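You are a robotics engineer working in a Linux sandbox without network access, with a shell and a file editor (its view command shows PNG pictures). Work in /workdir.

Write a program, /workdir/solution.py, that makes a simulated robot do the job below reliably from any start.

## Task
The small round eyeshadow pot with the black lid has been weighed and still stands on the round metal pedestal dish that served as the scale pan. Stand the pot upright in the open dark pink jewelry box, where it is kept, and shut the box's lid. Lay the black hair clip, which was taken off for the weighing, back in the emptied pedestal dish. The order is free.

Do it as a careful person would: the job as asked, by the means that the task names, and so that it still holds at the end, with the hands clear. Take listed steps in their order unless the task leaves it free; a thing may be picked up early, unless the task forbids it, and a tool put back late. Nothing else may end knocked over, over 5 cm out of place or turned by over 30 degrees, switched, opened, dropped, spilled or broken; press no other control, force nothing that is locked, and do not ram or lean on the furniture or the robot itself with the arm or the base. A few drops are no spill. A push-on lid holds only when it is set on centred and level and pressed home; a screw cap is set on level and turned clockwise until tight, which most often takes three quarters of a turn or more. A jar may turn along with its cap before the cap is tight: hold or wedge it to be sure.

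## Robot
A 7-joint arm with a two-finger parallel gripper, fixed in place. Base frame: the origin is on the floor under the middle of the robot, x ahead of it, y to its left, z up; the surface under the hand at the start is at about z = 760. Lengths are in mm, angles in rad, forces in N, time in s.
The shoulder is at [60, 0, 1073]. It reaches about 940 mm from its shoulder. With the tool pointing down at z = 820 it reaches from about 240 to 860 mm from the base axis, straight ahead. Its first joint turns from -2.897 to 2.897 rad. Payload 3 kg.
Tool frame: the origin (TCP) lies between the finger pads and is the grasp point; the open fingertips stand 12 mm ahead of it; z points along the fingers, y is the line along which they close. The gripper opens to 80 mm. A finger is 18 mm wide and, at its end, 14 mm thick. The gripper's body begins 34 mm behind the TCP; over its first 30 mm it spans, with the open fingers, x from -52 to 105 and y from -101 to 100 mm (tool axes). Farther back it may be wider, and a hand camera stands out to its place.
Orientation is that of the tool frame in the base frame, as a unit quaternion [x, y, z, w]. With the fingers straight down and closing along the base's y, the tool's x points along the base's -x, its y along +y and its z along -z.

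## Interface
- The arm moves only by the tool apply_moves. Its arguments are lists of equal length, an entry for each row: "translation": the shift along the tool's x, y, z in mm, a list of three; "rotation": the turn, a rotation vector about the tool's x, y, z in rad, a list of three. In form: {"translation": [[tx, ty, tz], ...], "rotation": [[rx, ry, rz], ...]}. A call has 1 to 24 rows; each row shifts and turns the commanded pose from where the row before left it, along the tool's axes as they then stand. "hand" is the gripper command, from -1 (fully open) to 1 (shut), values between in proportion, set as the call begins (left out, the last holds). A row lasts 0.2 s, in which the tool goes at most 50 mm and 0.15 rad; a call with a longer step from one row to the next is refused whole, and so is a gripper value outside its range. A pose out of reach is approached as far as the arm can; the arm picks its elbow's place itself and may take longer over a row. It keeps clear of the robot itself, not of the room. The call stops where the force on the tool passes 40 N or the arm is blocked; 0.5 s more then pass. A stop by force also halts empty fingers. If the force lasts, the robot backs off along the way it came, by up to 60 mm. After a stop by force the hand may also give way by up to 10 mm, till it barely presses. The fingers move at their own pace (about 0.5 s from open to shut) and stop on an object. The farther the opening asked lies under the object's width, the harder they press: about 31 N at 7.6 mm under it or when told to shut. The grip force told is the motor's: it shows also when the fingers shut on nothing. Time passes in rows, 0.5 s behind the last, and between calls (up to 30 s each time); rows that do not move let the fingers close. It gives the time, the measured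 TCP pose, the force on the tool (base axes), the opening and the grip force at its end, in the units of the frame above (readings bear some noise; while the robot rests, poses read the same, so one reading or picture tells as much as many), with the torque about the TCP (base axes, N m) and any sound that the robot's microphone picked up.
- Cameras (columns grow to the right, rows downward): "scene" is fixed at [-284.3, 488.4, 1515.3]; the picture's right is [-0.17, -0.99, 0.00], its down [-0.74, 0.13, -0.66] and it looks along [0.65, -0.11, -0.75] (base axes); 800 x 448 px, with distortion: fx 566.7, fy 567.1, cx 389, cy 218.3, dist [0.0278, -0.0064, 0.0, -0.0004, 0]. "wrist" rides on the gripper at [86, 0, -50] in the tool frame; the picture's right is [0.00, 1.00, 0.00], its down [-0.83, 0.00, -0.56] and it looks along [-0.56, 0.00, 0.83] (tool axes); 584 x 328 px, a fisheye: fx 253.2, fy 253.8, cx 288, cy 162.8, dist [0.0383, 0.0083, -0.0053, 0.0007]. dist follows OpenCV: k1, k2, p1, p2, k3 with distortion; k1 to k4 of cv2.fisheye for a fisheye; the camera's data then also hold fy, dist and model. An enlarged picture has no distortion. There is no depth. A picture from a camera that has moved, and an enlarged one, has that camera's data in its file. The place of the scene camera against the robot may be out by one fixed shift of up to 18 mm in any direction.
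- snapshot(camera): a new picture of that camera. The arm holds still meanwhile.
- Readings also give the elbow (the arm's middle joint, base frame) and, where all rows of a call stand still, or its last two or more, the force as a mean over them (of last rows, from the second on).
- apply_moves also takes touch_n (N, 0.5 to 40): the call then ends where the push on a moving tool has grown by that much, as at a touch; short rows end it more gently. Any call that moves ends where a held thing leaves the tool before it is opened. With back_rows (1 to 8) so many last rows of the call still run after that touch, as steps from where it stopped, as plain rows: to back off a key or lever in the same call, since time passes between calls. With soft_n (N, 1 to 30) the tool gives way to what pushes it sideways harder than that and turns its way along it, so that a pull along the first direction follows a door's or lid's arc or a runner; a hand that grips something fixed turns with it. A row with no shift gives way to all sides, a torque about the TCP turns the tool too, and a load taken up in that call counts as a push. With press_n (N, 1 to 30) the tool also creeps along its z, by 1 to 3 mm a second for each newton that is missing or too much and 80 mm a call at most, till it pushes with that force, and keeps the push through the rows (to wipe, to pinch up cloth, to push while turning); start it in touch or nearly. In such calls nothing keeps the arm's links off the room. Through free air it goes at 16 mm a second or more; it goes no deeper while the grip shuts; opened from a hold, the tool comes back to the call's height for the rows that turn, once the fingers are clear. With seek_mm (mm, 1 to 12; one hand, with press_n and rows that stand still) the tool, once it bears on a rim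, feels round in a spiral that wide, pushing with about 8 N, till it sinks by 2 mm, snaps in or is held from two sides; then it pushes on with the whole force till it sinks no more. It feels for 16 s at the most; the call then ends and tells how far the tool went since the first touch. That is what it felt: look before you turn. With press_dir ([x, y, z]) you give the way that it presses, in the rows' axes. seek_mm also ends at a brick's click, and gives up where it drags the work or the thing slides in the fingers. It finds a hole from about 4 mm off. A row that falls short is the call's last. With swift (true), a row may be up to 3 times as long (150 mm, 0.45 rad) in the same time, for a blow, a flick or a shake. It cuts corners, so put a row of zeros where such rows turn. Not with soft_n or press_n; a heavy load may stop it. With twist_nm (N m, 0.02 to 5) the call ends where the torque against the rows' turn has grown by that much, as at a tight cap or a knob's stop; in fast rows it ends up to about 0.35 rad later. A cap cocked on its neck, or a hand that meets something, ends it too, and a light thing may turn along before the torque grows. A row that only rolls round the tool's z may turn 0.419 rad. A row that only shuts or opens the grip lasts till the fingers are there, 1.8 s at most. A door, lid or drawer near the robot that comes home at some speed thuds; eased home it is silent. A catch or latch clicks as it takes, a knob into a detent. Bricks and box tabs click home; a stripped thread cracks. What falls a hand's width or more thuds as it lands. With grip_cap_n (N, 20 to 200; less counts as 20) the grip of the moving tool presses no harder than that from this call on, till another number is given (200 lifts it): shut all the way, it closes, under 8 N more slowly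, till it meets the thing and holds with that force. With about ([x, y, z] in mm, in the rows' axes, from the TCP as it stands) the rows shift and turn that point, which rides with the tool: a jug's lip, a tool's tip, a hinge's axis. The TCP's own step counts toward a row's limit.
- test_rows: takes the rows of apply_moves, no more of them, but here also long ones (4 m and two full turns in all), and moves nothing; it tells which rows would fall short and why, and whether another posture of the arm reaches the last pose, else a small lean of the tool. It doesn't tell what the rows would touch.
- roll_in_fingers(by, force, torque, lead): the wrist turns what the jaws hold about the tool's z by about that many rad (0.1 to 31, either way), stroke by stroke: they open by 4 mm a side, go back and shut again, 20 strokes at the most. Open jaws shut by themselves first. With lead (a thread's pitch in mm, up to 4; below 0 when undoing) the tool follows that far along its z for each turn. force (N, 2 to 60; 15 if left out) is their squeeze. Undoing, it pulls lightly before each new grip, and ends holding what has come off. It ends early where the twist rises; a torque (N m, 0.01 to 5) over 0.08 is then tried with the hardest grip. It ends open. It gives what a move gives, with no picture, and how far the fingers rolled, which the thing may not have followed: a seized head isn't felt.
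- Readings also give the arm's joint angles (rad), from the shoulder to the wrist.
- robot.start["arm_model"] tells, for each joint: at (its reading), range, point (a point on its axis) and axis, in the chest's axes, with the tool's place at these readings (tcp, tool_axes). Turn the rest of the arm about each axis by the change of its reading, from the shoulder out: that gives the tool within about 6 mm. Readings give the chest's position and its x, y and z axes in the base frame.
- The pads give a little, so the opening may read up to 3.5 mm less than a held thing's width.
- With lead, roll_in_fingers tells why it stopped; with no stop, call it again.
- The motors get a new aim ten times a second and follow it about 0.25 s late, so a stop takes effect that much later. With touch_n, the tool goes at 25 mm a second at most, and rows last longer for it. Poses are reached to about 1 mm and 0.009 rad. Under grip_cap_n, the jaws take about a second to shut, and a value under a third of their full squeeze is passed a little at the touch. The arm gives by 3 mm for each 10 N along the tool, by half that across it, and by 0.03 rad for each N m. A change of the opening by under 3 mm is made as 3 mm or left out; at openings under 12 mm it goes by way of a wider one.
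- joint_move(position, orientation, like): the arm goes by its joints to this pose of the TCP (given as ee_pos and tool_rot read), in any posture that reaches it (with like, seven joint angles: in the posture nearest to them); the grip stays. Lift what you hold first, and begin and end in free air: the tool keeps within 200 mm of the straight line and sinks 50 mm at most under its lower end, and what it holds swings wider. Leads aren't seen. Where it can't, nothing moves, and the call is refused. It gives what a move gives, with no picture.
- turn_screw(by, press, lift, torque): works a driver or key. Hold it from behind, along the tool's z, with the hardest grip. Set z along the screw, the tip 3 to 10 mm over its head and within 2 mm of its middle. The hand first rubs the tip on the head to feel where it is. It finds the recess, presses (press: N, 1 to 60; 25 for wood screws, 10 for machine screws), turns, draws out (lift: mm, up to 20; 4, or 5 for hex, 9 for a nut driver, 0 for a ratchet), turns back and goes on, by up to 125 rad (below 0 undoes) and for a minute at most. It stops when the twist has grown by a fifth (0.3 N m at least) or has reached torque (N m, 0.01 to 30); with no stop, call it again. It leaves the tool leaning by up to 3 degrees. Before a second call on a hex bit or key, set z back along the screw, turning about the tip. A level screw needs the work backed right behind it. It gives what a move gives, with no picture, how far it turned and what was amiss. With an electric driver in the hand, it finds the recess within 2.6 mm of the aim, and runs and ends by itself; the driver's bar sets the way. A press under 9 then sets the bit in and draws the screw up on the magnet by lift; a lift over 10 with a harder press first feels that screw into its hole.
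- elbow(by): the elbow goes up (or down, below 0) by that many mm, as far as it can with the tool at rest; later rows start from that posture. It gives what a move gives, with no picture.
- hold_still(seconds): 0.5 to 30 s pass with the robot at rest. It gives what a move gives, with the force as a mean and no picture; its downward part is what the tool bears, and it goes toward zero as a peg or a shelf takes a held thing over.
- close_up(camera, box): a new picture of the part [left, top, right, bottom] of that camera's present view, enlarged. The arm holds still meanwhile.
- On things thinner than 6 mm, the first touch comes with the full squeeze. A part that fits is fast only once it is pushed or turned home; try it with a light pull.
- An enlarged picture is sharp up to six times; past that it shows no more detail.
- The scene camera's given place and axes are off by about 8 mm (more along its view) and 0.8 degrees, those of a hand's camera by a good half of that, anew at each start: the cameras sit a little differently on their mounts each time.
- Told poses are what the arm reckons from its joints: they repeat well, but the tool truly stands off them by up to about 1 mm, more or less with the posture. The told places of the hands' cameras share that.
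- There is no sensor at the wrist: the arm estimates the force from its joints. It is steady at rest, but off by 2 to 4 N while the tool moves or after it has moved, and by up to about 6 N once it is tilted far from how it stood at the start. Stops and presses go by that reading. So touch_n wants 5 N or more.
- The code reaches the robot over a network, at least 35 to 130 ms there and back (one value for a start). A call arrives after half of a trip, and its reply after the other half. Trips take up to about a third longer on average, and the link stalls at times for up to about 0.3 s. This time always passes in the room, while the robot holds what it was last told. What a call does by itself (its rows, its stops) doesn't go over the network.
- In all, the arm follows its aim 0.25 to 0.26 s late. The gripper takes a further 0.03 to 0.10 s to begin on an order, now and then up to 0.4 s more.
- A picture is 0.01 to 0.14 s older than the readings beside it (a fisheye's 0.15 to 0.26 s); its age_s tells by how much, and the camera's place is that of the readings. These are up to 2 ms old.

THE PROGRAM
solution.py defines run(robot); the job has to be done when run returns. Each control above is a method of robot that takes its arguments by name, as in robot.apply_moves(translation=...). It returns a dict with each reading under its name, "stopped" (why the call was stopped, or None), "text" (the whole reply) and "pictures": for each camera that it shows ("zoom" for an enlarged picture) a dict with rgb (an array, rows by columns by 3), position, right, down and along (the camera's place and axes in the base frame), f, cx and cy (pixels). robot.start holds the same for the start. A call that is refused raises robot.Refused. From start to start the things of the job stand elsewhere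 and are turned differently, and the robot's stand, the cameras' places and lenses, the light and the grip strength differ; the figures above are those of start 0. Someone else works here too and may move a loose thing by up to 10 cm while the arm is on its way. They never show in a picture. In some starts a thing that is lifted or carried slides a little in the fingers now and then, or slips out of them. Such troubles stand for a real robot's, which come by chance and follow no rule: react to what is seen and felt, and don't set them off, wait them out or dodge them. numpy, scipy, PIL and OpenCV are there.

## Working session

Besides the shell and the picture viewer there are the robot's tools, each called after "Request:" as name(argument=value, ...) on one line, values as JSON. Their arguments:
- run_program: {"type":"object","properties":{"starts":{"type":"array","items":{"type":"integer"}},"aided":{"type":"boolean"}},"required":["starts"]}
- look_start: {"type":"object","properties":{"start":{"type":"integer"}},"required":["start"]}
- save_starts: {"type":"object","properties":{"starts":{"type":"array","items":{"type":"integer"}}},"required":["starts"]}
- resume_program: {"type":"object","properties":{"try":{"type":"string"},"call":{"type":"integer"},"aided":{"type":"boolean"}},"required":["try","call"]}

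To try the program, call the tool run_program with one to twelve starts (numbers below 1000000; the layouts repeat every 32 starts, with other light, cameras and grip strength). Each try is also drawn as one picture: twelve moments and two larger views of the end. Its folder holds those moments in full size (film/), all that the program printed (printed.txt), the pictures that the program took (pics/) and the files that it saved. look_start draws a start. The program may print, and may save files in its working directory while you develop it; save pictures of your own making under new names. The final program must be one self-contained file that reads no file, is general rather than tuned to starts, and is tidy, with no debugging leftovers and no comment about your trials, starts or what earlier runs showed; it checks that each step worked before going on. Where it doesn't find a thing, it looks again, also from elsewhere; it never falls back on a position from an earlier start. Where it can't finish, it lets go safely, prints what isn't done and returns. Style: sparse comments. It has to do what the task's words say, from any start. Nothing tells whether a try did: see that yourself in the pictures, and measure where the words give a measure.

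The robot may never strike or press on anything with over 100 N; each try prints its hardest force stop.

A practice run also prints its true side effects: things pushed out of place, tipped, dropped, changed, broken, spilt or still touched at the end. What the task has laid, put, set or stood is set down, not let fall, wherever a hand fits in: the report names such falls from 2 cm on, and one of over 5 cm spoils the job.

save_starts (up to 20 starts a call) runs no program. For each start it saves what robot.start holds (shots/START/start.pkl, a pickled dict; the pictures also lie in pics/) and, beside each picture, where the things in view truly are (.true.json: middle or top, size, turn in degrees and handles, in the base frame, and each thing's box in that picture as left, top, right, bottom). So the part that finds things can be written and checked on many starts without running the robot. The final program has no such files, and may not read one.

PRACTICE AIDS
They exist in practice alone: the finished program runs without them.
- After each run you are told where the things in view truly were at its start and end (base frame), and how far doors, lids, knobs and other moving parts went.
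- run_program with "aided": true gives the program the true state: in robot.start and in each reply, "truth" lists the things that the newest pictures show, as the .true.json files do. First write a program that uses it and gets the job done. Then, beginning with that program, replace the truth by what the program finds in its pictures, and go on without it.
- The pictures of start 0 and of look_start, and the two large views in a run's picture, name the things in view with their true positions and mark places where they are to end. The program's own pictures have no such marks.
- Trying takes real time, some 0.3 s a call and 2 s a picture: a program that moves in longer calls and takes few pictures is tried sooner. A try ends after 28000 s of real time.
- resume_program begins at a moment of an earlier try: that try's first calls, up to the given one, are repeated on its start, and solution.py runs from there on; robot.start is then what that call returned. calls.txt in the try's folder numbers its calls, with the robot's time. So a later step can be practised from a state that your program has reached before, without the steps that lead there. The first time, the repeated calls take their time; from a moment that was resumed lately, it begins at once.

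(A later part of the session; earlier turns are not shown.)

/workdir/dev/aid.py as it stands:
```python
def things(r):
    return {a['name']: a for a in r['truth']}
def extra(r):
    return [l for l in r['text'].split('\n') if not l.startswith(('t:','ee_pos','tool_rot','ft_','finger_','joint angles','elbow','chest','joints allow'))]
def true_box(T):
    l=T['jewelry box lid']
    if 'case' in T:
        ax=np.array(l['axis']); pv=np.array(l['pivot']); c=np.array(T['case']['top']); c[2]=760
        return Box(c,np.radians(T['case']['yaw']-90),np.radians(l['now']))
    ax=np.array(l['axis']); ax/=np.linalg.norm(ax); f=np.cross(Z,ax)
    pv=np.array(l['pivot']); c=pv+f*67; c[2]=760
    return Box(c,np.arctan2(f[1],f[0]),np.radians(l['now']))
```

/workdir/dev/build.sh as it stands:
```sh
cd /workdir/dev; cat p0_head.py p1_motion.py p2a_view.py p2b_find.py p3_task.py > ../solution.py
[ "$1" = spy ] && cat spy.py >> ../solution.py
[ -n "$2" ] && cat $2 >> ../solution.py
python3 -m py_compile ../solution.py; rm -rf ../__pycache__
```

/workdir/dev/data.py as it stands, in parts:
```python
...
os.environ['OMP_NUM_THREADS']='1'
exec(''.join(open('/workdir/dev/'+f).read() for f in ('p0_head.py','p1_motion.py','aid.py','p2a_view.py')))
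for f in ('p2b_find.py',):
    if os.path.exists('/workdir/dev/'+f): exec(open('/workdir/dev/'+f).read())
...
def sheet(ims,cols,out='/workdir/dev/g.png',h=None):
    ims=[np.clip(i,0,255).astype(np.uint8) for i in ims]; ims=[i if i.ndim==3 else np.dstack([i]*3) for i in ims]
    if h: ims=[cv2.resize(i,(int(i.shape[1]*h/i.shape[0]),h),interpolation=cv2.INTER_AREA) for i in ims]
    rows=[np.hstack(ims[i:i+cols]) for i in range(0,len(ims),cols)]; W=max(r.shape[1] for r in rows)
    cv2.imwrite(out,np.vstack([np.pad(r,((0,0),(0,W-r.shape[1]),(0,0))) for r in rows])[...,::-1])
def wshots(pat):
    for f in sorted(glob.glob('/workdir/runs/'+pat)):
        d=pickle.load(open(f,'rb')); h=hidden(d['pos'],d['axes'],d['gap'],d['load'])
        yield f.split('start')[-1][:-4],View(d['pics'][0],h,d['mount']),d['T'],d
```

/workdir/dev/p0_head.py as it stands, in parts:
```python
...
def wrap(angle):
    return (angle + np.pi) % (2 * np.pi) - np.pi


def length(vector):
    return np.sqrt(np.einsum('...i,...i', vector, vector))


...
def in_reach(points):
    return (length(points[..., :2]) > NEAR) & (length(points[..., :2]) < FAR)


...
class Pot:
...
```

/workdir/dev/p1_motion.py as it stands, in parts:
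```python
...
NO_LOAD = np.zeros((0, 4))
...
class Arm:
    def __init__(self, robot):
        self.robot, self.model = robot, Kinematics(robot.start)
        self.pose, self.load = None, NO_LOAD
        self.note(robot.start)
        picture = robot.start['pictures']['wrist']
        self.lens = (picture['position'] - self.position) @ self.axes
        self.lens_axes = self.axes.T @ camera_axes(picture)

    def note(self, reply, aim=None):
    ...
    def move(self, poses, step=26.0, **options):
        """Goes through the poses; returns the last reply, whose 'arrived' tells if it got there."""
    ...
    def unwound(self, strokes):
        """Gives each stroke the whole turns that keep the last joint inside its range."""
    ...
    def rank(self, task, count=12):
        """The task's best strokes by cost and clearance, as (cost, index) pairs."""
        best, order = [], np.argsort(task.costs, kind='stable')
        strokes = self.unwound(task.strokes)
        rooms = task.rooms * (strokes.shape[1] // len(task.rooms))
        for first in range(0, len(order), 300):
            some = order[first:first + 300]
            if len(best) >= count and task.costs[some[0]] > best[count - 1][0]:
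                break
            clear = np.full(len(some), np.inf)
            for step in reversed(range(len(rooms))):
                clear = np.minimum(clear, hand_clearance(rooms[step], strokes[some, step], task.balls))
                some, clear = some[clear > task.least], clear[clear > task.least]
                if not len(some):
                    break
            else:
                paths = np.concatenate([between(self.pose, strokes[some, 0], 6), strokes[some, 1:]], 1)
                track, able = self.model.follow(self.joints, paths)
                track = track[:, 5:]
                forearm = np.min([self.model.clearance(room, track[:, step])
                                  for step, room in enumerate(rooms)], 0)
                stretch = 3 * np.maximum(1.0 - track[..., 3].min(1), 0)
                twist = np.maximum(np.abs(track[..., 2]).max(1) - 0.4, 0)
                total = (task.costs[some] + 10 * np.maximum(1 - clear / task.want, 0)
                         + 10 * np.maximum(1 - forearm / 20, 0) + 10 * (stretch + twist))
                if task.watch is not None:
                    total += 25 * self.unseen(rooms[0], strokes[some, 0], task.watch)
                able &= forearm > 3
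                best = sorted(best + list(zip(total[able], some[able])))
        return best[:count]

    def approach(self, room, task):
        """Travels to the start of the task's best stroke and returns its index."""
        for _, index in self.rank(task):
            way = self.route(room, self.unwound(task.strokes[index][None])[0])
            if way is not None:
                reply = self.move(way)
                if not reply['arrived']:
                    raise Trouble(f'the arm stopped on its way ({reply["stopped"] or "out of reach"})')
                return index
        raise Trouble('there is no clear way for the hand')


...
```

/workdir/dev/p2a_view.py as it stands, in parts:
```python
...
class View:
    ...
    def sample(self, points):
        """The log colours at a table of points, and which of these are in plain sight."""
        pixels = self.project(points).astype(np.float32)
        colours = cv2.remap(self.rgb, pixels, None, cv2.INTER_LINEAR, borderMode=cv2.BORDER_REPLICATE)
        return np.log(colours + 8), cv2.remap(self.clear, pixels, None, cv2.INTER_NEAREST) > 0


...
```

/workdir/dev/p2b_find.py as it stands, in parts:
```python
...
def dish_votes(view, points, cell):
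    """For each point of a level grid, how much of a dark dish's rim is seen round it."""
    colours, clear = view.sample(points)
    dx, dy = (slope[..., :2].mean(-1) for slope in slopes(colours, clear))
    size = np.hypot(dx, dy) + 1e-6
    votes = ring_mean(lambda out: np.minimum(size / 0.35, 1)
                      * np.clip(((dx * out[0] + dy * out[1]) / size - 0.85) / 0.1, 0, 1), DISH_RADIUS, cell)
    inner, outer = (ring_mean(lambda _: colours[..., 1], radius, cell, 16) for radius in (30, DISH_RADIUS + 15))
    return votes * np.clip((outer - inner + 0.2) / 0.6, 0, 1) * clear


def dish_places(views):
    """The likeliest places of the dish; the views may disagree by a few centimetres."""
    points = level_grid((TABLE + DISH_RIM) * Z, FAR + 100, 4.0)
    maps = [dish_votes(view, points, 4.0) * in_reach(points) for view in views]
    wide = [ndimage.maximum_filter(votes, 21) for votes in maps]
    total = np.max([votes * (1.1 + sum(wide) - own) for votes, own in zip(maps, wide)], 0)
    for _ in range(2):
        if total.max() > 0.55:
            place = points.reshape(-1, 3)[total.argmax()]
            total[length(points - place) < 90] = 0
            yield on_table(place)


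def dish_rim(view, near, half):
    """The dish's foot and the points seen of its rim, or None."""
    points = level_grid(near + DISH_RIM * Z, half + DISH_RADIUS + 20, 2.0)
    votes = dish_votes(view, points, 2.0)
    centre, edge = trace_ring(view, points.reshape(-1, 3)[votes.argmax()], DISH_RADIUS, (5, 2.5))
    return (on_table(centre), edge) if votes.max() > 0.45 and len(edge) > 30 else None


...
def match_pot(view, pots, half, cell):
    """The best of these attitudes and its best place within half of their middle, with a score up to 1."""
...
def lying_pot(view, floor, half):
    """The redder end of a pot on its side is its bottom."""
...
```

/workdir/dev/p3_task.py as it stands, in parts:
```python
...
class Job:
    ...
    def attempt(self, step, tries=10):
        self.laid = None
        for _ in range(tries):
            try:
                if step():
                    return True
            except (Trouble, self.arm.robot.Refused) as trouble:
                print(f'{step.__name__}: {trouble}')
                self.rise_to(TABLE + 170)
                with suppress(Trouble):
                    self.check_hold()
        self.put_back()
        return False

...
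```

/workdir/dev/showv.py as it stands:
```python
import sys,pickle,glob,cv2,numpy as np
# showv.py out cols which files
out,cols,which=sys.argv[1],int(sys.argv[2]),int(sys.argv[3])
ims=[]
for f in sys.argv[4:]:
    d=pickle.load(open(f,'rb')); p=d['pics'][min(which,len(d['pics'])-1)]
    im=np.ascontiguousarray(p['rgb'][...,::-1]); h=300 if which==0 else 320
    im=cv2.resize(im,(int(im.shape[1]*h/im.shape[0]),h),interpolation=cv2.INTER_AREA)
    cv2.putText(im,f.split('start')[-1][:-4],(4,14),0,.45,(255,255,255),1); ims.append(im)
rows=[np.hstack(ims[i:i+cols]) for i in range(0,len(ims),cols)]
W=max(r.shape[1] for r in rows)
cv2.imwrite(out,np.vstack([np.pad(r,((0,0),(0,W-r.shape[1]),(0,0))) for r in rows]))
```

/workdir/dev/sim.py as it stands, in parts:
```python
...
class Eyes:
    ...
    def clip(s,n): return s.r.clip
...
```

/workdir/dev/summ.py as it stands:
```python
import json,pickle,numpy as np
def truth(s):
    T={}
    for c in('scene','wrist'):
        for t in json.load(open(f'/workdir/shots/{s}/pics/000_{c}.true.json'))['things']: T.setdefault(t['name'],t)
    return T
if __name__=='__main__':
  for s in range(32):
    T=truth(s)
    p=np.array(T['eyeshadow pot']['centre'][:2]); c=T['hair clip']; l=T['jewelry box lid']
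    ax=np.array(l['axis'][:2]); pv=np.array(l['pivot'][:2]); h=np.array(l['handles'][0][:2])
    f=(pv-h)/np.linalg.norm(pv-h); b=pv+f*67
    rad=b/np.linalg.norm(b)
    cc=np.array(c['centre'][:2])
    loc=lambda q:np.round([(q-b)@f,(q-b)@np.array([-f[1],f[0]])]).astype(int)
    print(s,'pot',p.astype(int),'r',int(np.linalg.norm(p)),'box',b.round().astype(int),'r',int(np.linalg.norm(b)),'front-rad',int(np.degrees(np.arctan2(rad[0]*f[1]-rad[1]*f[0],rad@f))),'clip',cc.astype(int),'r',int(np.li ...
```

```bash
cd /workdir && python3 dev/showv.py dev/g.png 3 0 runs/018_start102/w064.pkl runs/018_start102/w065.pkl runs/018_start102/w067.pkl runs/018_start102/w058.pkl runs/018_start102/w033.pkl runs/018_start103/w029.pkl
```

```text
(no output)
```

View /workdir/dev/g.png

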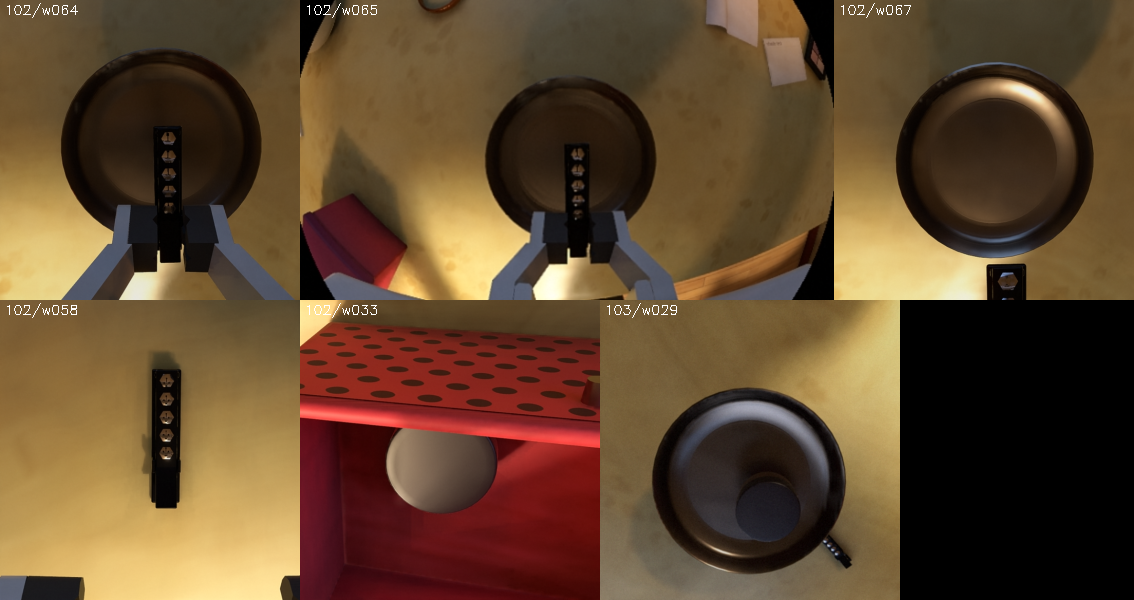

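```bash
cd /workdir/dev && python3 - <<'EOF'
s=open('p2b_find.py').read()
s=s.replace("return votes * np.clip((outer - inner + 0.2) / 0.6, 0, 1) * clear","return votes * np.clip((outer - inner + 0.2) / 0.6, 0, 1)")
s=s.replace("maps = [dish_votes(view, points, 4.0) * in_reach(points) for view in views]","maps = [dish_votes(view, points, 4.0) * view.sample(points)[1] * in_reach(points) for view in views]")
open('p2b_find.py','w').write(s)
s=open('p1_motion.py').read()
s=s.replace('''        self.pose, self.load = None, NO_LOAD
        self.note(robot.start)
''','''        self.note(robot.start)
        self.load, self.goal, self.shunned = NO_LOAD, self.pose, []
''')
s=s.replace('''        best, order = [], np.argsort(task.costs, kind='stable')
        strokes = self.unwound(task.strokes)
''','''        strokes, costs = self.unwound(task.strokes), task.costs
        for pose in self.shunned:
            off = strokes[:, 0] - pose
            costs = costs + 4 * ((length(off[:, :3]) < 40) & (np.abs(wrap(off[:, 3])) < 0.6))
        best, order = [], np.argsort(costs, kind='stable')
''')
s=s.replace("if len(best) >= count and task.costs[some[0]] >","if len(best) >= count and costs[some[0]] >")
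s=s.replace("total = (task.costs[some] + 10","total = (costs[some] + 10")
s=s.replace('''            if way is not None:
                reply = self.move(way)
''','''            if way is not None:
                self.goal, reply = way[-1], self.move(way)
''')
open('p1_motion.py','w').write(s)
s=open('p3_task.py').read()
s=s.replace('''                print(f'{step.__name__}: {trouble}')
''','''                print(f'{step.__name__}: {trouble}')
                self.arm.shunned.append(self.arm.goal)
''')
open('p3_task.py','w').write(s)
EOF
cd .. && bash dev/build.sh spy && cd dev && cat > t_fix.py <<'EOF'
from data import *
for n,v,T,d in wshots('018_start102/w06[457].pkl'):
    r=dish_rim(v,np.array([414.,471,760]),25); print(n, r and (r[0],len(r[1])))
EOF
python3 t_fix.py
```

```text
102/w064 (array([414.24916967, 471.60678268, 760.        ]), 48)
102/w065 (array([414.51186429, 471.74101416, 760.        ]), 50)
102/w067 (array([414.19246901, 471.10387102, 760.        ]), 65)
```

Request:
run_program(starts=[134,106,107,108,109,110,111,112])

```text
start 134: the program ran to its end; ended at 905 s after 424 calls; force stops 0; side effects: cream pot tipped; picture: runs/019_start134/film.png
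truly, at the start (base frame, mm): eyeshadow pot middle [415.0, 472.0, 844.0], turned -45.0 degrees; case top [51.0, 639.0, 765.0], turned 179.0 degrees; jewelry box lid middle [50.0, 552.0, 910.0], turned to 100.0 degrees (shut 0.0, open 100.0); hair clip middle [315.0, 529.0, 764.0], turned 22.0 degrees; clip stand top [415.0, 472.0, 834.0], turned -45.0 degrees; eyeshadow pot lid middle [415.0, 472.0, 854.0], turned -45.0 degrees; pedestal dish middle [415.0, 472.0, 807.0], turned -45.0 degrees; black hair clip arm middle [315.0, 529.0, 766.0], turned to -0.0 degrees (shut 0.0, open 24.0)
truly, at the end (base frame, mm): eyeshadow pot middle [392.0, 494.0, 856.0], turned 25.0 degrees; case top [51.0, 639.0, 765.0], turned 179.0 degrees; jewelry box lid middle [50.0, 552.0, 910.0], turned to 100.0 degrees (shut 0.0, open 100.0); hair clip middle [315.0, 529.0, 764.0], turned 22.0 degrees; clip stand top [415.0, 472.0, 834.0], turned -45.0 degrees; jewelry box middle [51.0, 642.0, 802.0], turned 179.0 degrees
truly, parts that move: jewelry box lid turns from 0 (shut) to 100 (open) degrees: 100 at the start, 100 to 100 on the way, 100 at the end; black hair clip arm turns from 0 (shut) to 24 (open) degrees: -0 at the start, -0 to -0 on the way, -0 at the end; mirror light knob turns from 0 (shut) to 120 (open) degrees: 0 at the start, 0 to 0 on the way, 0 at the end; mirror head turns from 0 (shut) to 180 (open) degrees: -0 at the start, -0 to -0 on the way, -0 at the end; palette lid turns from 0 (shut) to 135 (open) degrees: -0 at the start, -0 to -0 on the way, -0 at the end; gold hair clip arm turns from 0 (shut) to 24 (open) degrees: -0 at the start, -0 to -0 on the way, -0 at the end; silver hair clip arm turns from 0 (shut) to 24 (open) degrees: -0 at the start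, -0 to -0 on the way, -0 at the end
stow_pot: the arm stopped on its way (stopped in row 4: the held thing left the tool; the commanded pose is now the measured one)
stow_pot: there is no clear way for the hand
stow_pot: the pot is not in sight
stow_pot: the pot is not in sight
stow_pot: the pot is not in sight
stow_pot: the pot is not in sight
stow_pot: the pot is not in sight
stow_pot: the pot is not in sight
stow_pot: the pot is not in sight
stow_pot: the pot is not in sight
Not done: the pot is not in the box.
Not done: the box's lid is not shut.
Not done: the clip is not in the dish.

start 106: the program ran to its end; ended at 179 s after 89 calls; force stops 0; side effects: none; picture: runs/019_start106/film.png
truly, at the start (base frame, mm): eyeshadow pot middle [375.0, 503.0, 844.0], turned -45.0 degrees; case top [46.0, 757.0, 765.0], turned -151.0 degrees; jewelry box lid middle [88.0, 681.0, 910.0], turned to 100.0 degrees (shut 0.0, open 100.0); hair clip middle [162.0, 461.0, 764.0], turned 53.0 degrees; clip stand top [375.0, 503.0, 834.0], turned -45.0 degrees
truly, at the end (base frame, mm): case top [46.0, 757.0, 765.0], turned -151.0 degrees; jewelry box lid middle [46.0, 757.0, 854.0], turned to -0.0 degrees (shut 0.0, open 100.0); hair clip middle [375.0, 502.0, 838.0], turned 53.0 degrees; clip stand top [375.0, 503.0, 834.0], turned -45.0 degrees; black hair clip arm middle [375.0, 502.0, 840.0], turned to -0.0 degrees (shut 0.0, open 24.0); pedestal dish middle [375.0, 503.0, 807.0], turned -45.0 degrees; bangle middle [439.0, 750.0, 765.0], turned -45.0 degrees; mirror head middle [703.0, 610.0, 1088.0], turned to -0.0 degrees (shut 0.0, open 180.0); mirror light knob middle [660.0, 560.0, 790.0], turned to 0.0 degrees (shut 0.0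, open 120.0); makeup mirror middle [703.0, 610.0, 929.0], turned -45.0 degrees; paper tissue middle [696.0, 460.0, 762.0], its own corners [[608.0, 465.0, 762.0], [652.0, 382.0, 760.0], [785.0, 452.0, 760.0], [737.0, 539.0, 760.0]], 100% lying open; swatch card middle [689.0, 322.0, 760.0], turned -39.0 degrees
truly, parts that move: jewelry box lid turns from 0 (shut) to 100 (open) degrees: 100 at the start, -0 to 100 on the way, -0 at the end; black hair clip arm turns from 0 (shut) to 24 (open) degrees: -0 at the start, -0 to -0 on the way, -0 at the end; mirror head turns from 0 (shut) to 180 (open) degrees: -0 at the start, -0 to -0 on the way, -0 at the end; mirror light knob turns from 0 (shut) to 120 (open) degrees: 0 at the start, 0 to 0 on the way, 0 at the end; gold hair clip arm turns from 0 (shut) to 24 (open) degrees: -0 at the start, -0 to -0 on the way, -0 at the end

start 107: the program ran to its end; ended at 141 s after 72 calls; force stops 0; side effects: none; picture: runs/019_start107/film.png
truly, at the start (base frame, mm): eyeshadow pot middle [540.0, -60.0, 844.0], turned -90.0 degrees; case top [470.0, 418.0, 765.0], turned 68.0 degrees; jewelry box lid middle [390.0, 450.0, 910.0], turned to 100.0 degrees (shut 0.0, open 100.0); hair clip middle [434.0, 180.0, 764.0], turned -54.0 degrees; clip stand top [540.0, -60.0, 834.0], turned -90.0 degrees; black hair clip arm middle [434.0, 180.0, 766.0], turned to -0.0 degrees (shut 0.0, open 24.0); jewelry box middle [473.0, 417.0, 802.0], turned 68.0 degrees; eyeshadow pot lid middle [540.0, -60.0, 854.0], turned -90.0 degrees
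truly, at the end (base frame, mm): jewelry box lid middle [470.0, 418.0, 854.0], turned to -0.0 degrees (shut 0.0, open 100.0); hair clip middle [542.0, -62.0, 838.0], turned -54.0 degrees; clip stand top [540.0, -60.0, 834.0], turned -90.0 degrees; black hair clip arm middle [542.0, -62.0, 840.0], turned to -0.0 degrees (shut 0.0, open 24.0); pedestal dish middle [540.0, -60.0, 807.0], turned -90.0 degrees; mirror head middle [878.0, -116.0, 1088.0], turned to -0.0 degrees (shut 0.0, open 180.0); bangle middle [760.0, 70.0, 765.0], turned -90.0 degrees; mirror light knob middle [812.0, -121.0, 790.0], turned to 0.0 degrees (shut 0.0, open 120.0); paper tissue middle [767.0, -217.0, 762.0], its own corners [[709.0, -152.0, 762.0], [681.0, -241.0, 760.0], [824.0, -286.0, 760.0], [852.0, -190.0, 760.0]], 100% lying open; swatch card middle [665.0, -310.0, 760.0], turned -84.0 degrees; makeup mirror middle [878.0, -116.0, 929.0], turned -90.0 degrees
truly, parts that move: jewelry box lid turns from 0 (shut) to 100 (open) degrees: 100 at the start, -0 to 100 on the way, -0 at the end; black hair clip arm turns from 0 (shut) to 24 (open) degrees: -0 at the start, -0 to -0 on the way, -0 at the end; mirror head turns from 0 (shut) to 180 (open) degrees: -0 at the start, -0 to -0 on the way, -0 at the end; mirror light knob turns from 0 (shut) to 120 (open) degrees: 0 at the start, 0 to 0 on the way, 0 at the end; palette lid turns from 0 (shut) to 135 (open) degrees: -0 at the start, -0 to -0 on the way, -0 at the end

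start 108: the program ran to its end; ended at 132 s after 74 calls; force stops 0; side effects: none; picture: runs/019_start108/film.png
truly, at the start (base frame, mm): eyeshadow pot middle [380.0, 384.0, 844.0], turned -45.0 degrees; case top [251.0, 601.0, 765.0], turned -26.0 degrees; jewelry box lid middle [289.0, 679.0, 910.0], turned to 100.0 degrees (shut 0.0, open 100.0); hair clip middle [149.0, 511.0, 764.0], turned 68.0 degrees; clip stand top [380.0, 384.0, 834.0], turned -45.0 degrees
truly, at the end (base frame, mm): jewelry box lid middle [251.0, 601.0, 854.0], turned to -0.0 degrees (shut 0.0, open 100.0); hair clip middle [380.0, 384.0, 838.0], turned 83.0 degrees; clip stand top [380.0, 384.0, 834.0], turned -45.0 degrees; black hair clip arm middle [380.0, 384.0, 840.0], turned to -0.0 degrees (shut 0.0, open 24.0); pedestal dish middle [380.0, 384.0, 807.0], turned -45.0 degrees; jewelry box middle [250.0, 598.0, 802.0], turned -26.0 degrees; bangle middle [443.0, 632.0, 765.0], turned -45.0 degrees; mirror head middle [703.0, 539.0, 1088.0], turned to -0.0 degrees (shut 0.0, open 180.0); mirror light knob middle [660.0, 489.0, 790.0], turned to 0.0 degrees (shut 0.0, open 120.0); paper tissue middle [696.0, 389.0, 762.0], its own corners [[608.0, 394.0, 762.0], [652.0, 311.0, 760.0], [785.0, 381.0, 760.0], [737.0, 468.0, 760.0]], 100% lying open; makeup mirror middle [703.0, 539.0, 929.0], turned -45.0 degrees; swatch card middle [689.0, 251.0, 760.0], turned -39.0 degrees
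truly, parts that move: jewelry box lid turns from 0 (shut) to 100 (open) degrees: 100 at the start, -0 to 100 on the way, -0 at the end; black hair clip arm turns from 0 (shut) to 24 (open) degrees: -0 at the start, -0 to -0 on the way, -0 at the end; mirror head turns from 0 (shut) to 180 (open) degrees: -0 at the start, -0 to -0 on the way, -0 at the end; mirror light knob turns from 0 (shut) to 120 (open) degrees: 0 at the start, 0 to 0 on the way, 0 at the end; gold hair clip arm turns from 0 (shut) to 24 (open) degrees: -0 at the start, -0 to -0 on the way, -0 at the end; silver hair clip arm turns from 0 (shut) to 24 (open) degrees: -0 at the start, -0 to -0 on the way, -0 at the end

start 109: the program ran to its end; ended at 171 s after 95 calls; force stops 0; side effects: none; picture: runs/019_start109/film.png
truly, at the start (base frame, mm): eyeshadow pot middle [421.0, 414.0, 844.0], turned -45.0 degrees; jewelry box lid middle [43.0, 632.0, 910.0], turned to 100.0 degrees (shut 0.0, open 100.0); hair clip middle [282.0, 391.0, 764.0], turned 40.0 degrees; clip stand top [421.0, 414.0, 834.0], turned -45.0 degrees; eyeshadow pot lid middle [421.0, 414.0, 854.0], turned -45.0 degrees; pedestal dish middle [421.0, 414.0, 807.0], turned -45.0 degrees; mirror head middle [738.0, 574.0, 1088.0], turned to -0.0 degrees (shut 0.0, open 180.0); black hair clip arm middle [282.0, 391.0, 766.0], turned to -0.0 degrees (shut 0.0, open 24.0); swatch card middle [725.0, 287.0, 760.0], turned -39.0 degrees
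truly, at the end (base frame, mm): jewelry box lid middle [130.0, 639.0, 854.0], turned to -0.0 degrees (shut 0.0, open 100.0); hair clip middle [421.0, 414.0, 838.0], turned 40.0 degrees; clip stand top [421.0, 414.0, 834.0], turned -45.0 degrees; black hair clip arm middle [421.0, 414.0, 840.0], turned to -0.0 degrees (shut 0.0, open 24.0); pedestal dish middle [421.0, 414.0, 807.0], turned -45.0 degrees; bangle middle [484.0, 661.0, 765.0], turned -45.0 degrees; mirror head middle [738.0, 574.0, 1088.0], turned to -0.0 degrees (shut 0.0, open 180.0); mirror light knob middle [695.0, 524.0, 790.0], turned to 0.0 degrees (shut 0.0, open 120.0); paper tissue middle [731.0, 425.0, 762.0], its own corners [[644.0, 429.0, 762.0], [688.0, 346.0, 760.0], [820.0, 416.0, 760.0], [772.0, 503.0, 760.0]], 100% lying open; makeup mirror middle [738.0, 574.0, 929.0], turned -45.0 degrees; swatch card middle [725.0, 287.0, 760.0], turned -39.0 degrees; jewelry box middle [132.0, 639.0, 802.0], turned 94.0 degrees
truly, parts that move: jewelry box lid turns from 0 (shut) to 100 (open) degrees: 100 at the start, -0 to 100 on the way, -0 at the end; mirror head turns from 0 (shut) to 180 (open) degrees: -0 at the start, -0 to -0 on the way, -0 at the end; black hair clip arm turns from 0 (shut) to 24 (open) degrees: -0 at the start, -0 to -0 on the way, -0 at the end; mirror light knob turns from 0 (shut) to 120 (open) degrees: 0 at the start, 0 to 0 on the way, 0 at the end
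stow_pot: the arm stopped on its way (stopped in row 6: the held thing left the tool; the commanded pose is now the measured one)

start 110: the program ran to its end; ended at 132 s after 76 calls; force stops 0; side effects: none; picture: runs/019_start110/film.png
truly, at the start (base frame, mm): eyeshadow pot middle [385.0, 378.0, 844.0], turned -45.0 degrees; case top [180.0, 680.0, 765.0], turned -40.0 degrees; jewelry box lid middle [235.0, 747.0, 910.0], turned to 100.0 degrees (shut 0.0, open 100.0); hair clip middle [228.0, 513.0, 764.0], turned -88.0 degrees; clip stand top [385.0, 378.0, 834.0], turned -45.0 degrees; eyeshadow pot lid middle [385.0, 378.0, 854.0], turned -45.0 degrees; pedestal dish middle [385.0, 378.0, 807.0], turned -45.0 degrees; mirror head middle [703.0, 539.0, 1088.0], turned to -0.0 degrees (shut 0.0, open 180.0)
truly, at the end (base frame, mm): jewelry box lid middle [179.0, 680.0, 854.0], turned to -0.0 degrees (shut 0.0, open 100.0); hair clip middle [384.0, 376.0, 838.0], turned -88.0 degrees; clip stand top [385.0, 378.0, 834.0], turned -45.0 degrees; black hair clip arm middle [384.0, 376.0, 840.0], turned to -0.0 degrees (shut 0.0, open 24.0); pedestal dish middle [385.0, 378.0, 807.0], turned -45.0 degrees; bangle middle [449.0, 626.0, 765.0], turned -45.0 degrees; mirror head middle [703.0, 539.0, 1088.0], turned to -0.0 degrees (shut 0.0, open 180.0); mirror light knob middle [660.0, 489.0, 790.0], turned to 0.0 degrees (shut 0.0, open 120.0); paper tissue middle [696.0, 389.0, 762.0], its own corners [[609.0, 394.0, 762.0], [652.0, 311.0, 760.0], [785.0, 381.0, 760.0], [737.0, 468.0, 760.0]], 100% lying open; makeup mirror middle [703.0, 539.0, 929.0], turned -45.0 degrees; swatch card middle [689.0, 251.0, 760.0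], turned -39.0 degrees; jewelry box middle [178.0, 678.0, 802.0], turned -40.0 degrees
truly, parts that move: jewelry box lid turns from 0 (shut) to 100 (open) degrees: 100 at the start, -0 to 100 on the way, -0 at the end; mirror head turns from 0 (shut) to 180 (open) degrees: -0 at the start, -0 to -0 on the way, -0 at the end; black hair clip arm turns from 0 (shut) to 24 (open) degrees: -0 at the start, -0 to -0 on the way, -0 at the end; mirror light knob turns from 0 (shut) to 120 (open) degrees: 0 at the start, 0 to 0 on the way, 0 at the end; palette lid turns from 0 (shut) to 135 (open) degrees: -0 at the start, -0 to -0 on the way, -0 at the end; gold hair clip arm turns from 0 (shut) to 24 (open) degrees: -0 at the start, -0 to -0 on the way, -0 at the end

start 111: the program ran to its end; ended at 152 s after 76 calls; force stops 0; side effects: none; picture: runs/019_start111/film.png
truly, at the start (base frame, mm): eyeshadow pot middle [443.0, 391.0, 844.0], turned -45.0 degrees; case top [207.0, 715.0, 765.0], turned 169.0 degrees; jewelry box lid middle [191.0, 630.0, 910.0], turned to 100.0 degrees (shut 0.0, open 100.0); hair clip middle [161.0, 571.0, 764.0], turned -26.0 degrees; clip stand top [443.0, 391.0, 834.0], turned -45.0 degrees; eyeshadow pot lid middle [443.0, 391.0, 854.0], turned -45.0 degrees; black hair clip arm middle [161.0, 571.0, 766.0], turned to -0.0 degrees (shut 0.0, open 24.0); pedestal dish middle [443.0, 391.0, 807.0], turned -45.0 degrees; jewelry box middle [207.0, 718.0, 802.0], turned 169.0 degrees
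truly, at the end (base frame, mm): jewelry box lid middle [207.0, 715.0, 854.0], turned to -0.0 degrees (shut 0.0, open 100.0); hair clip middle [447.0, 386.0, 838.0], turned -66.0 degrees; clip stand top [443.0, 391.0, 834.0], turned -45.0 degrees; black hair clip arm middle [447.0, 386.0, 840.0], turned to -0.0 degrees (shut 0.0, open 24.0); pedestal dish middle [443.0, 391.0, 807.0], turned -45.0 degrees; bangle middle [507.0, 639.0, 765.0], turned -45.0 degrees; mirror head middle [738.0, 575.0, 1088.0], turned to -0.0 degrees (shut 0.0, open 180.0); mirror light knob middle [695.0, 524.0, 790.0], turned to 0.0 degrees (shut 0.0, open 120.0); paper tissue middle [731.0, 425.0, 762.0], its own corners [[644.0, 429.0, 762.0], [687.0, 347.0, 760.0], [820.0, 417.0, 760.0], [772.0, 504.0, 760.0]], 100% lying open; swatch card middle [724.0, 287.0, 760.0], turned -39.0 degrees; makeup mirror middle [738.0, 575.0, 929.0], turned -45.0 degrees
truly, parts that move: jewelry box lid turns from 0 (shut) to 100 (open) degrees: 100 at the start, -0 to 100 on the way, -0 at the end; black hair clip arm turns from 0 (shut) to 24 (open) degrees: -0 at the start, -0 to -0 on the way, -0 at the end; mirror head turns from 0 (shut) to 180 (open) degrees: -0 at the start, -0 to -0 on the way, -0 at the end; mirror light knob turns from 0 (shut) to 120 (open) degrees: 0 at the start, 0 to 0 on the way, 0 at the end; gold hair clip arm turns from 0 (shut) to 24 (open) degrees: -0 at the start, -0 to -0 on the way, -0 at the end; palette lid turns from 0 (shut) to 135 (open) degrees: -0 at the start, -0 to -0 on the way, -0 at the end

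start 112: the program ran to its end; ended at 140 s after 76 calls; force stops 0; side effects: none; picture: runs/019_start112/film.png
truly, at the start (base frame, mm): eyeshadow pot middle [440.0, 324.0, 844.0], turned -45.0 degrees; case top [69.0, 563.0, 765.0], turned 10.0 degrees; jewelry box lid middle [55.0, 648.0, 910.0], turned to 100.0 degrees (shut 0.0, open 100.0); hair clip middle [296.0, 419.0, 764.0], turned -120.0 degrees; clip stand top [440.0, 324.0, 834.0], turned -45.0 degrees; eyeshadow pot lid middle [440.0, 324.0, 854.0], turned -45.0 degrees
truly, at the end (base frame, mm): jewelry box lid middle [69.0, 563.0, 854.0], turned to -0.0 degrees (shut 0.0, open 100.0); hair clip middle [441.0, 321.0, 838.0], turned -118.0 degrees; clip stand top [440.0, 324.0, 834.0], turned -45.0 degrees; black hair clip arm middle [441.0, 322.0, 840.0], turned to -0.0 degrees (shut 0.0, open 24.0); pedestal dish middle [440.0, 324.0, 807.0], turned -45.0 degrees; bangle middle [503.0, 571.0, 765.0], turned -45.0 degrees; mirror head middle [738.0, 504.0, 1088.0], turned to -0.0 degrees (shut 0.0, open 180.0); mirror light knob middle [695.0, 453.0, 790.0], turned to 0.0 degrees (shut 0.0, open 120.0); paper tissue middle [731.0, 354.0, 762.0], its own corners [[644.0, 358.0, 762.0], [688.0, 276.0, 760.0], [820.0, 346.0, 760.0], [772.0, 433.0, 760.0]], 100% lying open; swatch card middle [725.0, 216.0, 760.0], turned -39.0 degrees; makeup mirror middle [738.0, 503.0, 929.0], turned -45.0 degrees
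truly, parts that move: jewelry box lid turns from 0 (shut) to 100 (open) degrees: 100 at the start, -0 to 100 on the way, -0 at the end; black hair clip arm turns from 0 (shut) to 24 (open) degrees: -0 at the start, -0 to -0 on the way, -0 at the end; mirror head turns from 0 (shut) to 180 (open) degrees: -0 at the start, -0 to -0 on the way, -0 at the end; mirror light knob turns from 0 (shut) to 120 (open) degrees: 0 at the start, 0 to 0 on the way, 0 at the end
```

```bash
cd /workdir && cut -c1-200 runs/019_start134/log.txt | sed -n '8,40p'; ls runs/019_start134 | grep pkl | head -30 | tr '\n' ' '; echo; sed -n '24,32p' runs/019_start134/calls.txt | cut -c1-250; cut -c1-190 runs/019_start109/log.txt | sed -n '/survey/,/stow_pot True/p'
```

```text
[17 t27] survey [413.7 470.8] [0.9 2.2 1.2] [-0.1  0.1  0. ]
[19 t31] see_dish [413.6 470.8] 71
[19 t31] find_pot Pot(centre=array([412.8, 471.6, 846.5]), up=array([0., 0., 1.]))
[22 t39] see_pot Pot(centre=array([415.2, 470. , 846.5]), up=array([0., 0., 1.]))
[24 t44] lower short -0.1 at [415.3 469.9 859.9] [140.    4.5   5.4] gap 61.9 f [-0.2, 1.5, 1.7]
[25 t46] close_on 43.8
call 27 stopped in row 4: the held thing left the tool; the commanded pose is now the measured one
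[27 t51] stow_pot TROUBLE the arm stopped on its way (stopped in row 4: the held thing left the tool; the commanded pose is now the measured one)
[30 t55] see_dish [413.6 470.6] 72
[30 t55] find_pot Pot(centre=array([392. , 491.4, 856.5]), up=array([ 0.7, -0.7,  0. ]))
[31 t57] stow_pot TROUBLE there is no clear way for the hand
[33 t59] see_dish [413.5 470.6] 70
[35 t64] box_from True [ 50.1 639.1] 89.0 lid 100
call 88 out of reach, approached as far as the arm can: row 23 (row 23: the arm would meet the robot's body; short by 
[88 t190] find_pot TROUBLE the pot is not in sight
[88 t190] stow_pot TROUBLE the pot is not in sight
[90 t195] see_dish [412.4 470. ] 61
[92 t199] box_from True [ 51.8 637.4] 88.4 lid 100
call 98 out of reach, approached as far as the arm can: row 8 (row 8: the arm would meet the robot's body; short by 19
[131 t278] find_pot TROUBLE the pot is not in sight
[131 t278] stow_pot TROUBLE the pot is not in sight
[133 t283] see_dish [413.6 470.8] 63
[135 t288] box_from True [ 51.3 638.1] 88.6 lid 100
call 185 out of reach, approached as far as the arm can: row 3 (row 3: the arm would meet the robot's body; short by 11
[185 t391] find_pot TROUBLE the pot is not in sight
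[185 t391] stow_pot TROUBLE the pot is not in sight
[187 t396] see_dish [412.8 470.5] 61
[189 t401] box_from True [ 51.4 637.4] 88.5 lid 100
call 195 out of reach, approached as far as the arm can: row 9 (row 9: the arm would meet the robot's body; short by 24
call 230 out of reach, approached as far as the arm can: row 24 (row 24: the arm would meet the robot's body; short by 
[230 t487] find_pot TROUBLE the pot is not in sight
[230 t487] stow_pot TROUBLE the pot is not in sight
[232 t492] see_dish [414.5 470.4] 58
w002.pkl w005.pkl w007.pkl w009.pkl w011.pkl w013.pkl w015.pkl w017.pkl w019.pkl w022.pkl w030.pkl w033.pkl w035.pkl w036.pkl w038.pkl w040.pkl w042.pkl w044.pkl w046.pkl w048.pkl w050.pkl w052.pkl w055.pkl w057.pkl w059.pkl w061.pkl w063.pkl w065.pkl w068.pkl w070.pkl 
24 44.4 s apply_moves
25 46.2 s apply_moves
26 48.0 s apply_moves
27 51.0 s apply_moves
28 52.4 s apply_moves
29 54.9 s apply_moves
30 55.0 s close_up
31 56.7 s apply_moves
32 59.3 s apply_moves
[17 t25] survey [420.8 413.9] [-0.2  3.7 -0.4] [-0.2  0.   0. ]
[19 t30] see_dish [421.1 413.7] 71
[19 t30] find_pot Pot(centre=array([421.1, 414.5, 846.5]), up=array([0., 0., 1.]))
[22 t36] see_pot Pot(centre=array([421.9, 414.5, 846.5]), up=array([0., 0., 1.]))
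[24 t42] lower short -0.3 at [421.9 414.  859.7] [120.    6.1   3.5] gap 61.9 f [0.3, 1.1, 0.5]
[25 t43] close_on 44.1
call 27 heard: thud
call 27 stopped in row 6: the held thing left the tool; the commanded pose is now the measured one
[27 t48] stow_pot TROUBLE the arm stopped on its way (stopped in row 6: the held thing left the tool; the commanded pose is now the measured one)
[30 t52] see_dish [420.9 414. ] 70
[32 t56] box_from True [131.1 639.1] 4.4 lid 100
[37 t61] find_pot Pot(centre=array([341.6, 477.5, 772.5]), up=array([0., 0., 1.]))
[40 t68] see_pot Pot(centre=array([341.6, 479.1, 772.5]), up=array([0., 0., 1.]))
[42 t73] lower short 0.2 at [341.8 478.7 786.2] [130.   -5.4  -4.5] gap 61.6 f [0.1, 0.6, -0.1]
[43 t74] close_on 43.6
[47 t84] check_box None [131.1 639.1] 4.4 lid 100
[49 t91] lower short -0.2 at [159.1 678.8 799.8] [-176.8   18.4   -5.8] gap 43.6 f [1.2, -1.0, -1.5]
[51 t95] stow_pot False
[54 t98] box_from True [129.8 640. ] 4.5 lid 100
[54 t98] find_pot Pot(centre=array([157.4, 687.8, 777.5]), up=array([0., 0., 1.]))
[54 t98] stow_pot True
```

View /workdir/runs/019_start134/film.png

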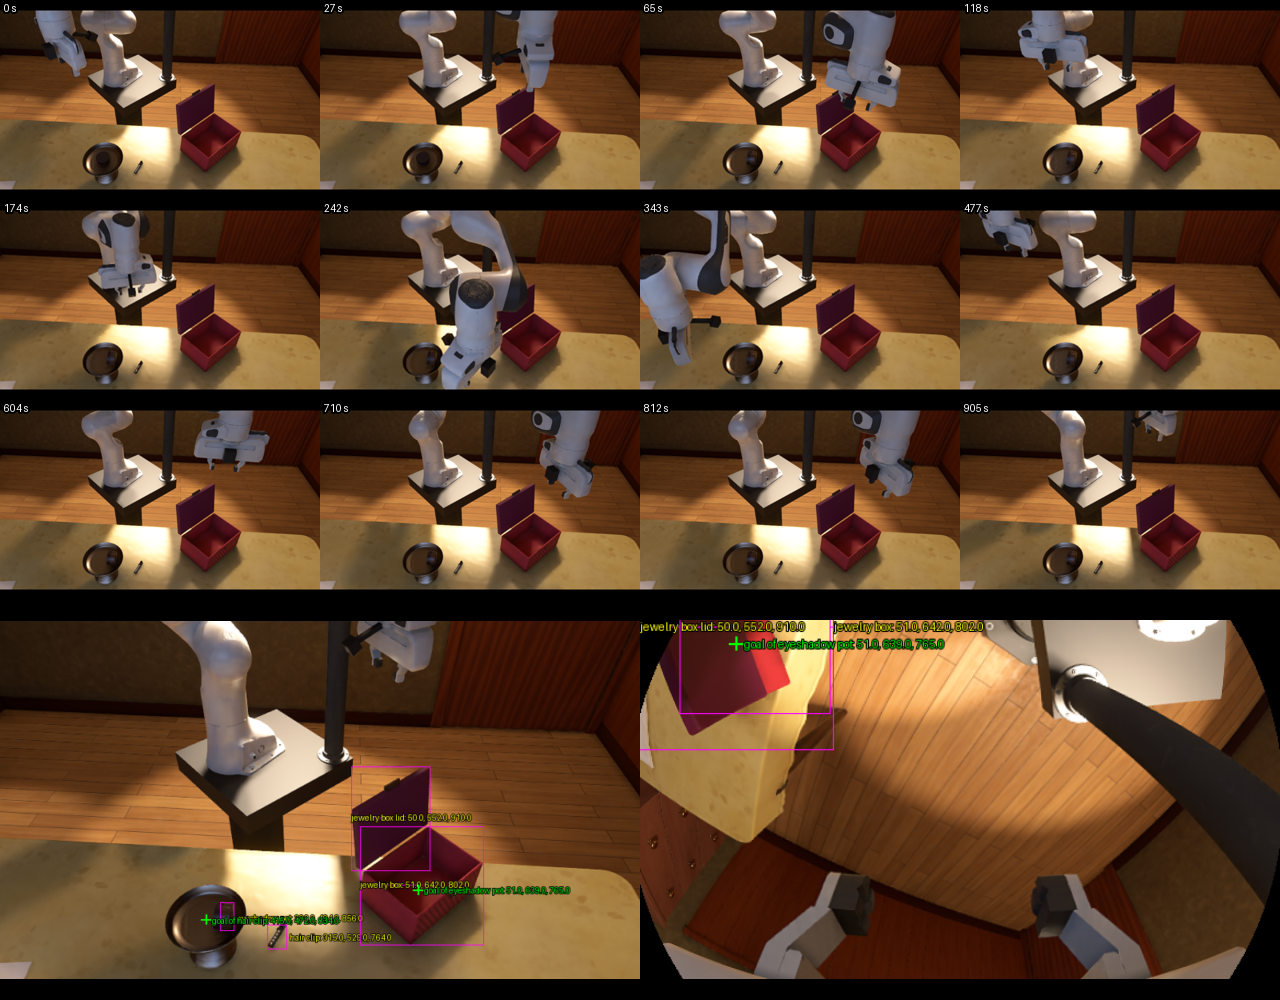

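```bash
cd /workdir/dev && cat > t_ly.py <<'EOF'
from data import *
np.set_printoptions(suppress=True,linewidth=160,precision=2)
ims=[]
import re
L=open('/workdir/runs/019_start134/log.txt').read()
ks=[int(k) for k in re.findall(r'\[(\d+) t\d+\] see_dish',L) if int(k)>=30]
for k in ks:
  for n,v,T,d in wshots(f'019_start134/w{k:03d}.pkl'):
    fl=np.array([414,471,834.])
    s,p=match_pot(v,[Pot(fl+12.5*Z,Z)],30,.8); s2,p2=lying_pot(v,fl,30); s3,p3=lying_pot(v,fl,40); s4,p4=lying_pot(v,np.array([392,493,834.]),10)
    print(n,v.position.round(),f'flat {s:.2f}',p.centre,f'ly {s2:.2f}',p2.centre,p2.up,f'{s3:.2f} {s4:.2f}',p4.centre,p4.up); ims.append(v.rgb*1.6)
sheet(ims[:8],4,h=400)
EOF
python3 t_ly.py
```

```text
134/w030 [ 492.  440. 1086.] flat 0.42 [389.2 495.  846.5] ly 0.81 [392.4 491.8 856.5] [ 0.71 -0.71  0.  ] 0.81 0.76 [392.  492.2 856.5] [ 0.71 -0.71  0.  ]
134/w033 [ 493.  498. 1086.] flat 0.43 [390.8 494.2 846.5] ly 0.19 [403.6 487.8 856.5] [-0.41  0.91  0.  ] 0.38 0.60 [392.  491.4 856.5] [ 0.71 -0.71  0.  ]
134/w090 [ 213.  398. 1061.] flat 0.29 [429.2 470.2 846.5] ly 0.36 [382.  490.2 856.5] [0.84 0.54 0.  ] 0.35 0.37 [382.4 490.6 856.5] [0.84 0.54 0.  ]
134/w133 [ 332.  441. 1087.] flat 0.30 [425.2 475.8 846.5] ly 0.38 [427.6 492.6 856.5] [-0.74 -0.67  0.  ] 0.12 0.46 [392.8 492.2 856.5] [ 0.71 -0.71  0.  ]
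134/w187 [ 250.  333. 1063.] flat 0.31 [413.2 464.6 846.5] ly 0.00 [422.  474.2 856.5] [0.71 0.71 0.  ] 0.03 0.65 [392.8 493.8 856.5] [ 0.74 -0.67  0.  ]
134/w232 [ 249.  332. 1113.] flat 0.39 [385.2 488.6 846.5] ly 0.22 [442.  438.2 856.5] [-0.91  0.41  0.  ] 0.15 0.60 [392.8 490.6 856.5] [ 0.71 -0.71  0.  ]
134/w281 [ 372.  398. 1083.] flat 0.33 [387.6 495.8 846.5] ly 0.44 [388.4 489.4 856.5] [ 0.74 -0.67  0.  ] 0.07 0.60 [392.  493.  856.5] [ 0.71 -0.71  0.  ]
134/w331 [ 372.  542. 1084.] flat 0.34 [390.  497.4 846.5] ly 0.24 [442.  447.  856.5] [-0.78  0.63  0.  ] 0.13 0.45 [392.8 493.  856.5] [ 0.74 -0.67  0.  ]
134/w379 [ 372.  544. 1133.] flat 0.36 [398.  447.  846.5] ly 0.42 [384.4 438.2 856.5] [-0.54 -0.84  0.  ] 0.32 0.23 [392.8 492.2 856.5] [ 0.71 -0.71  0.  ]
```

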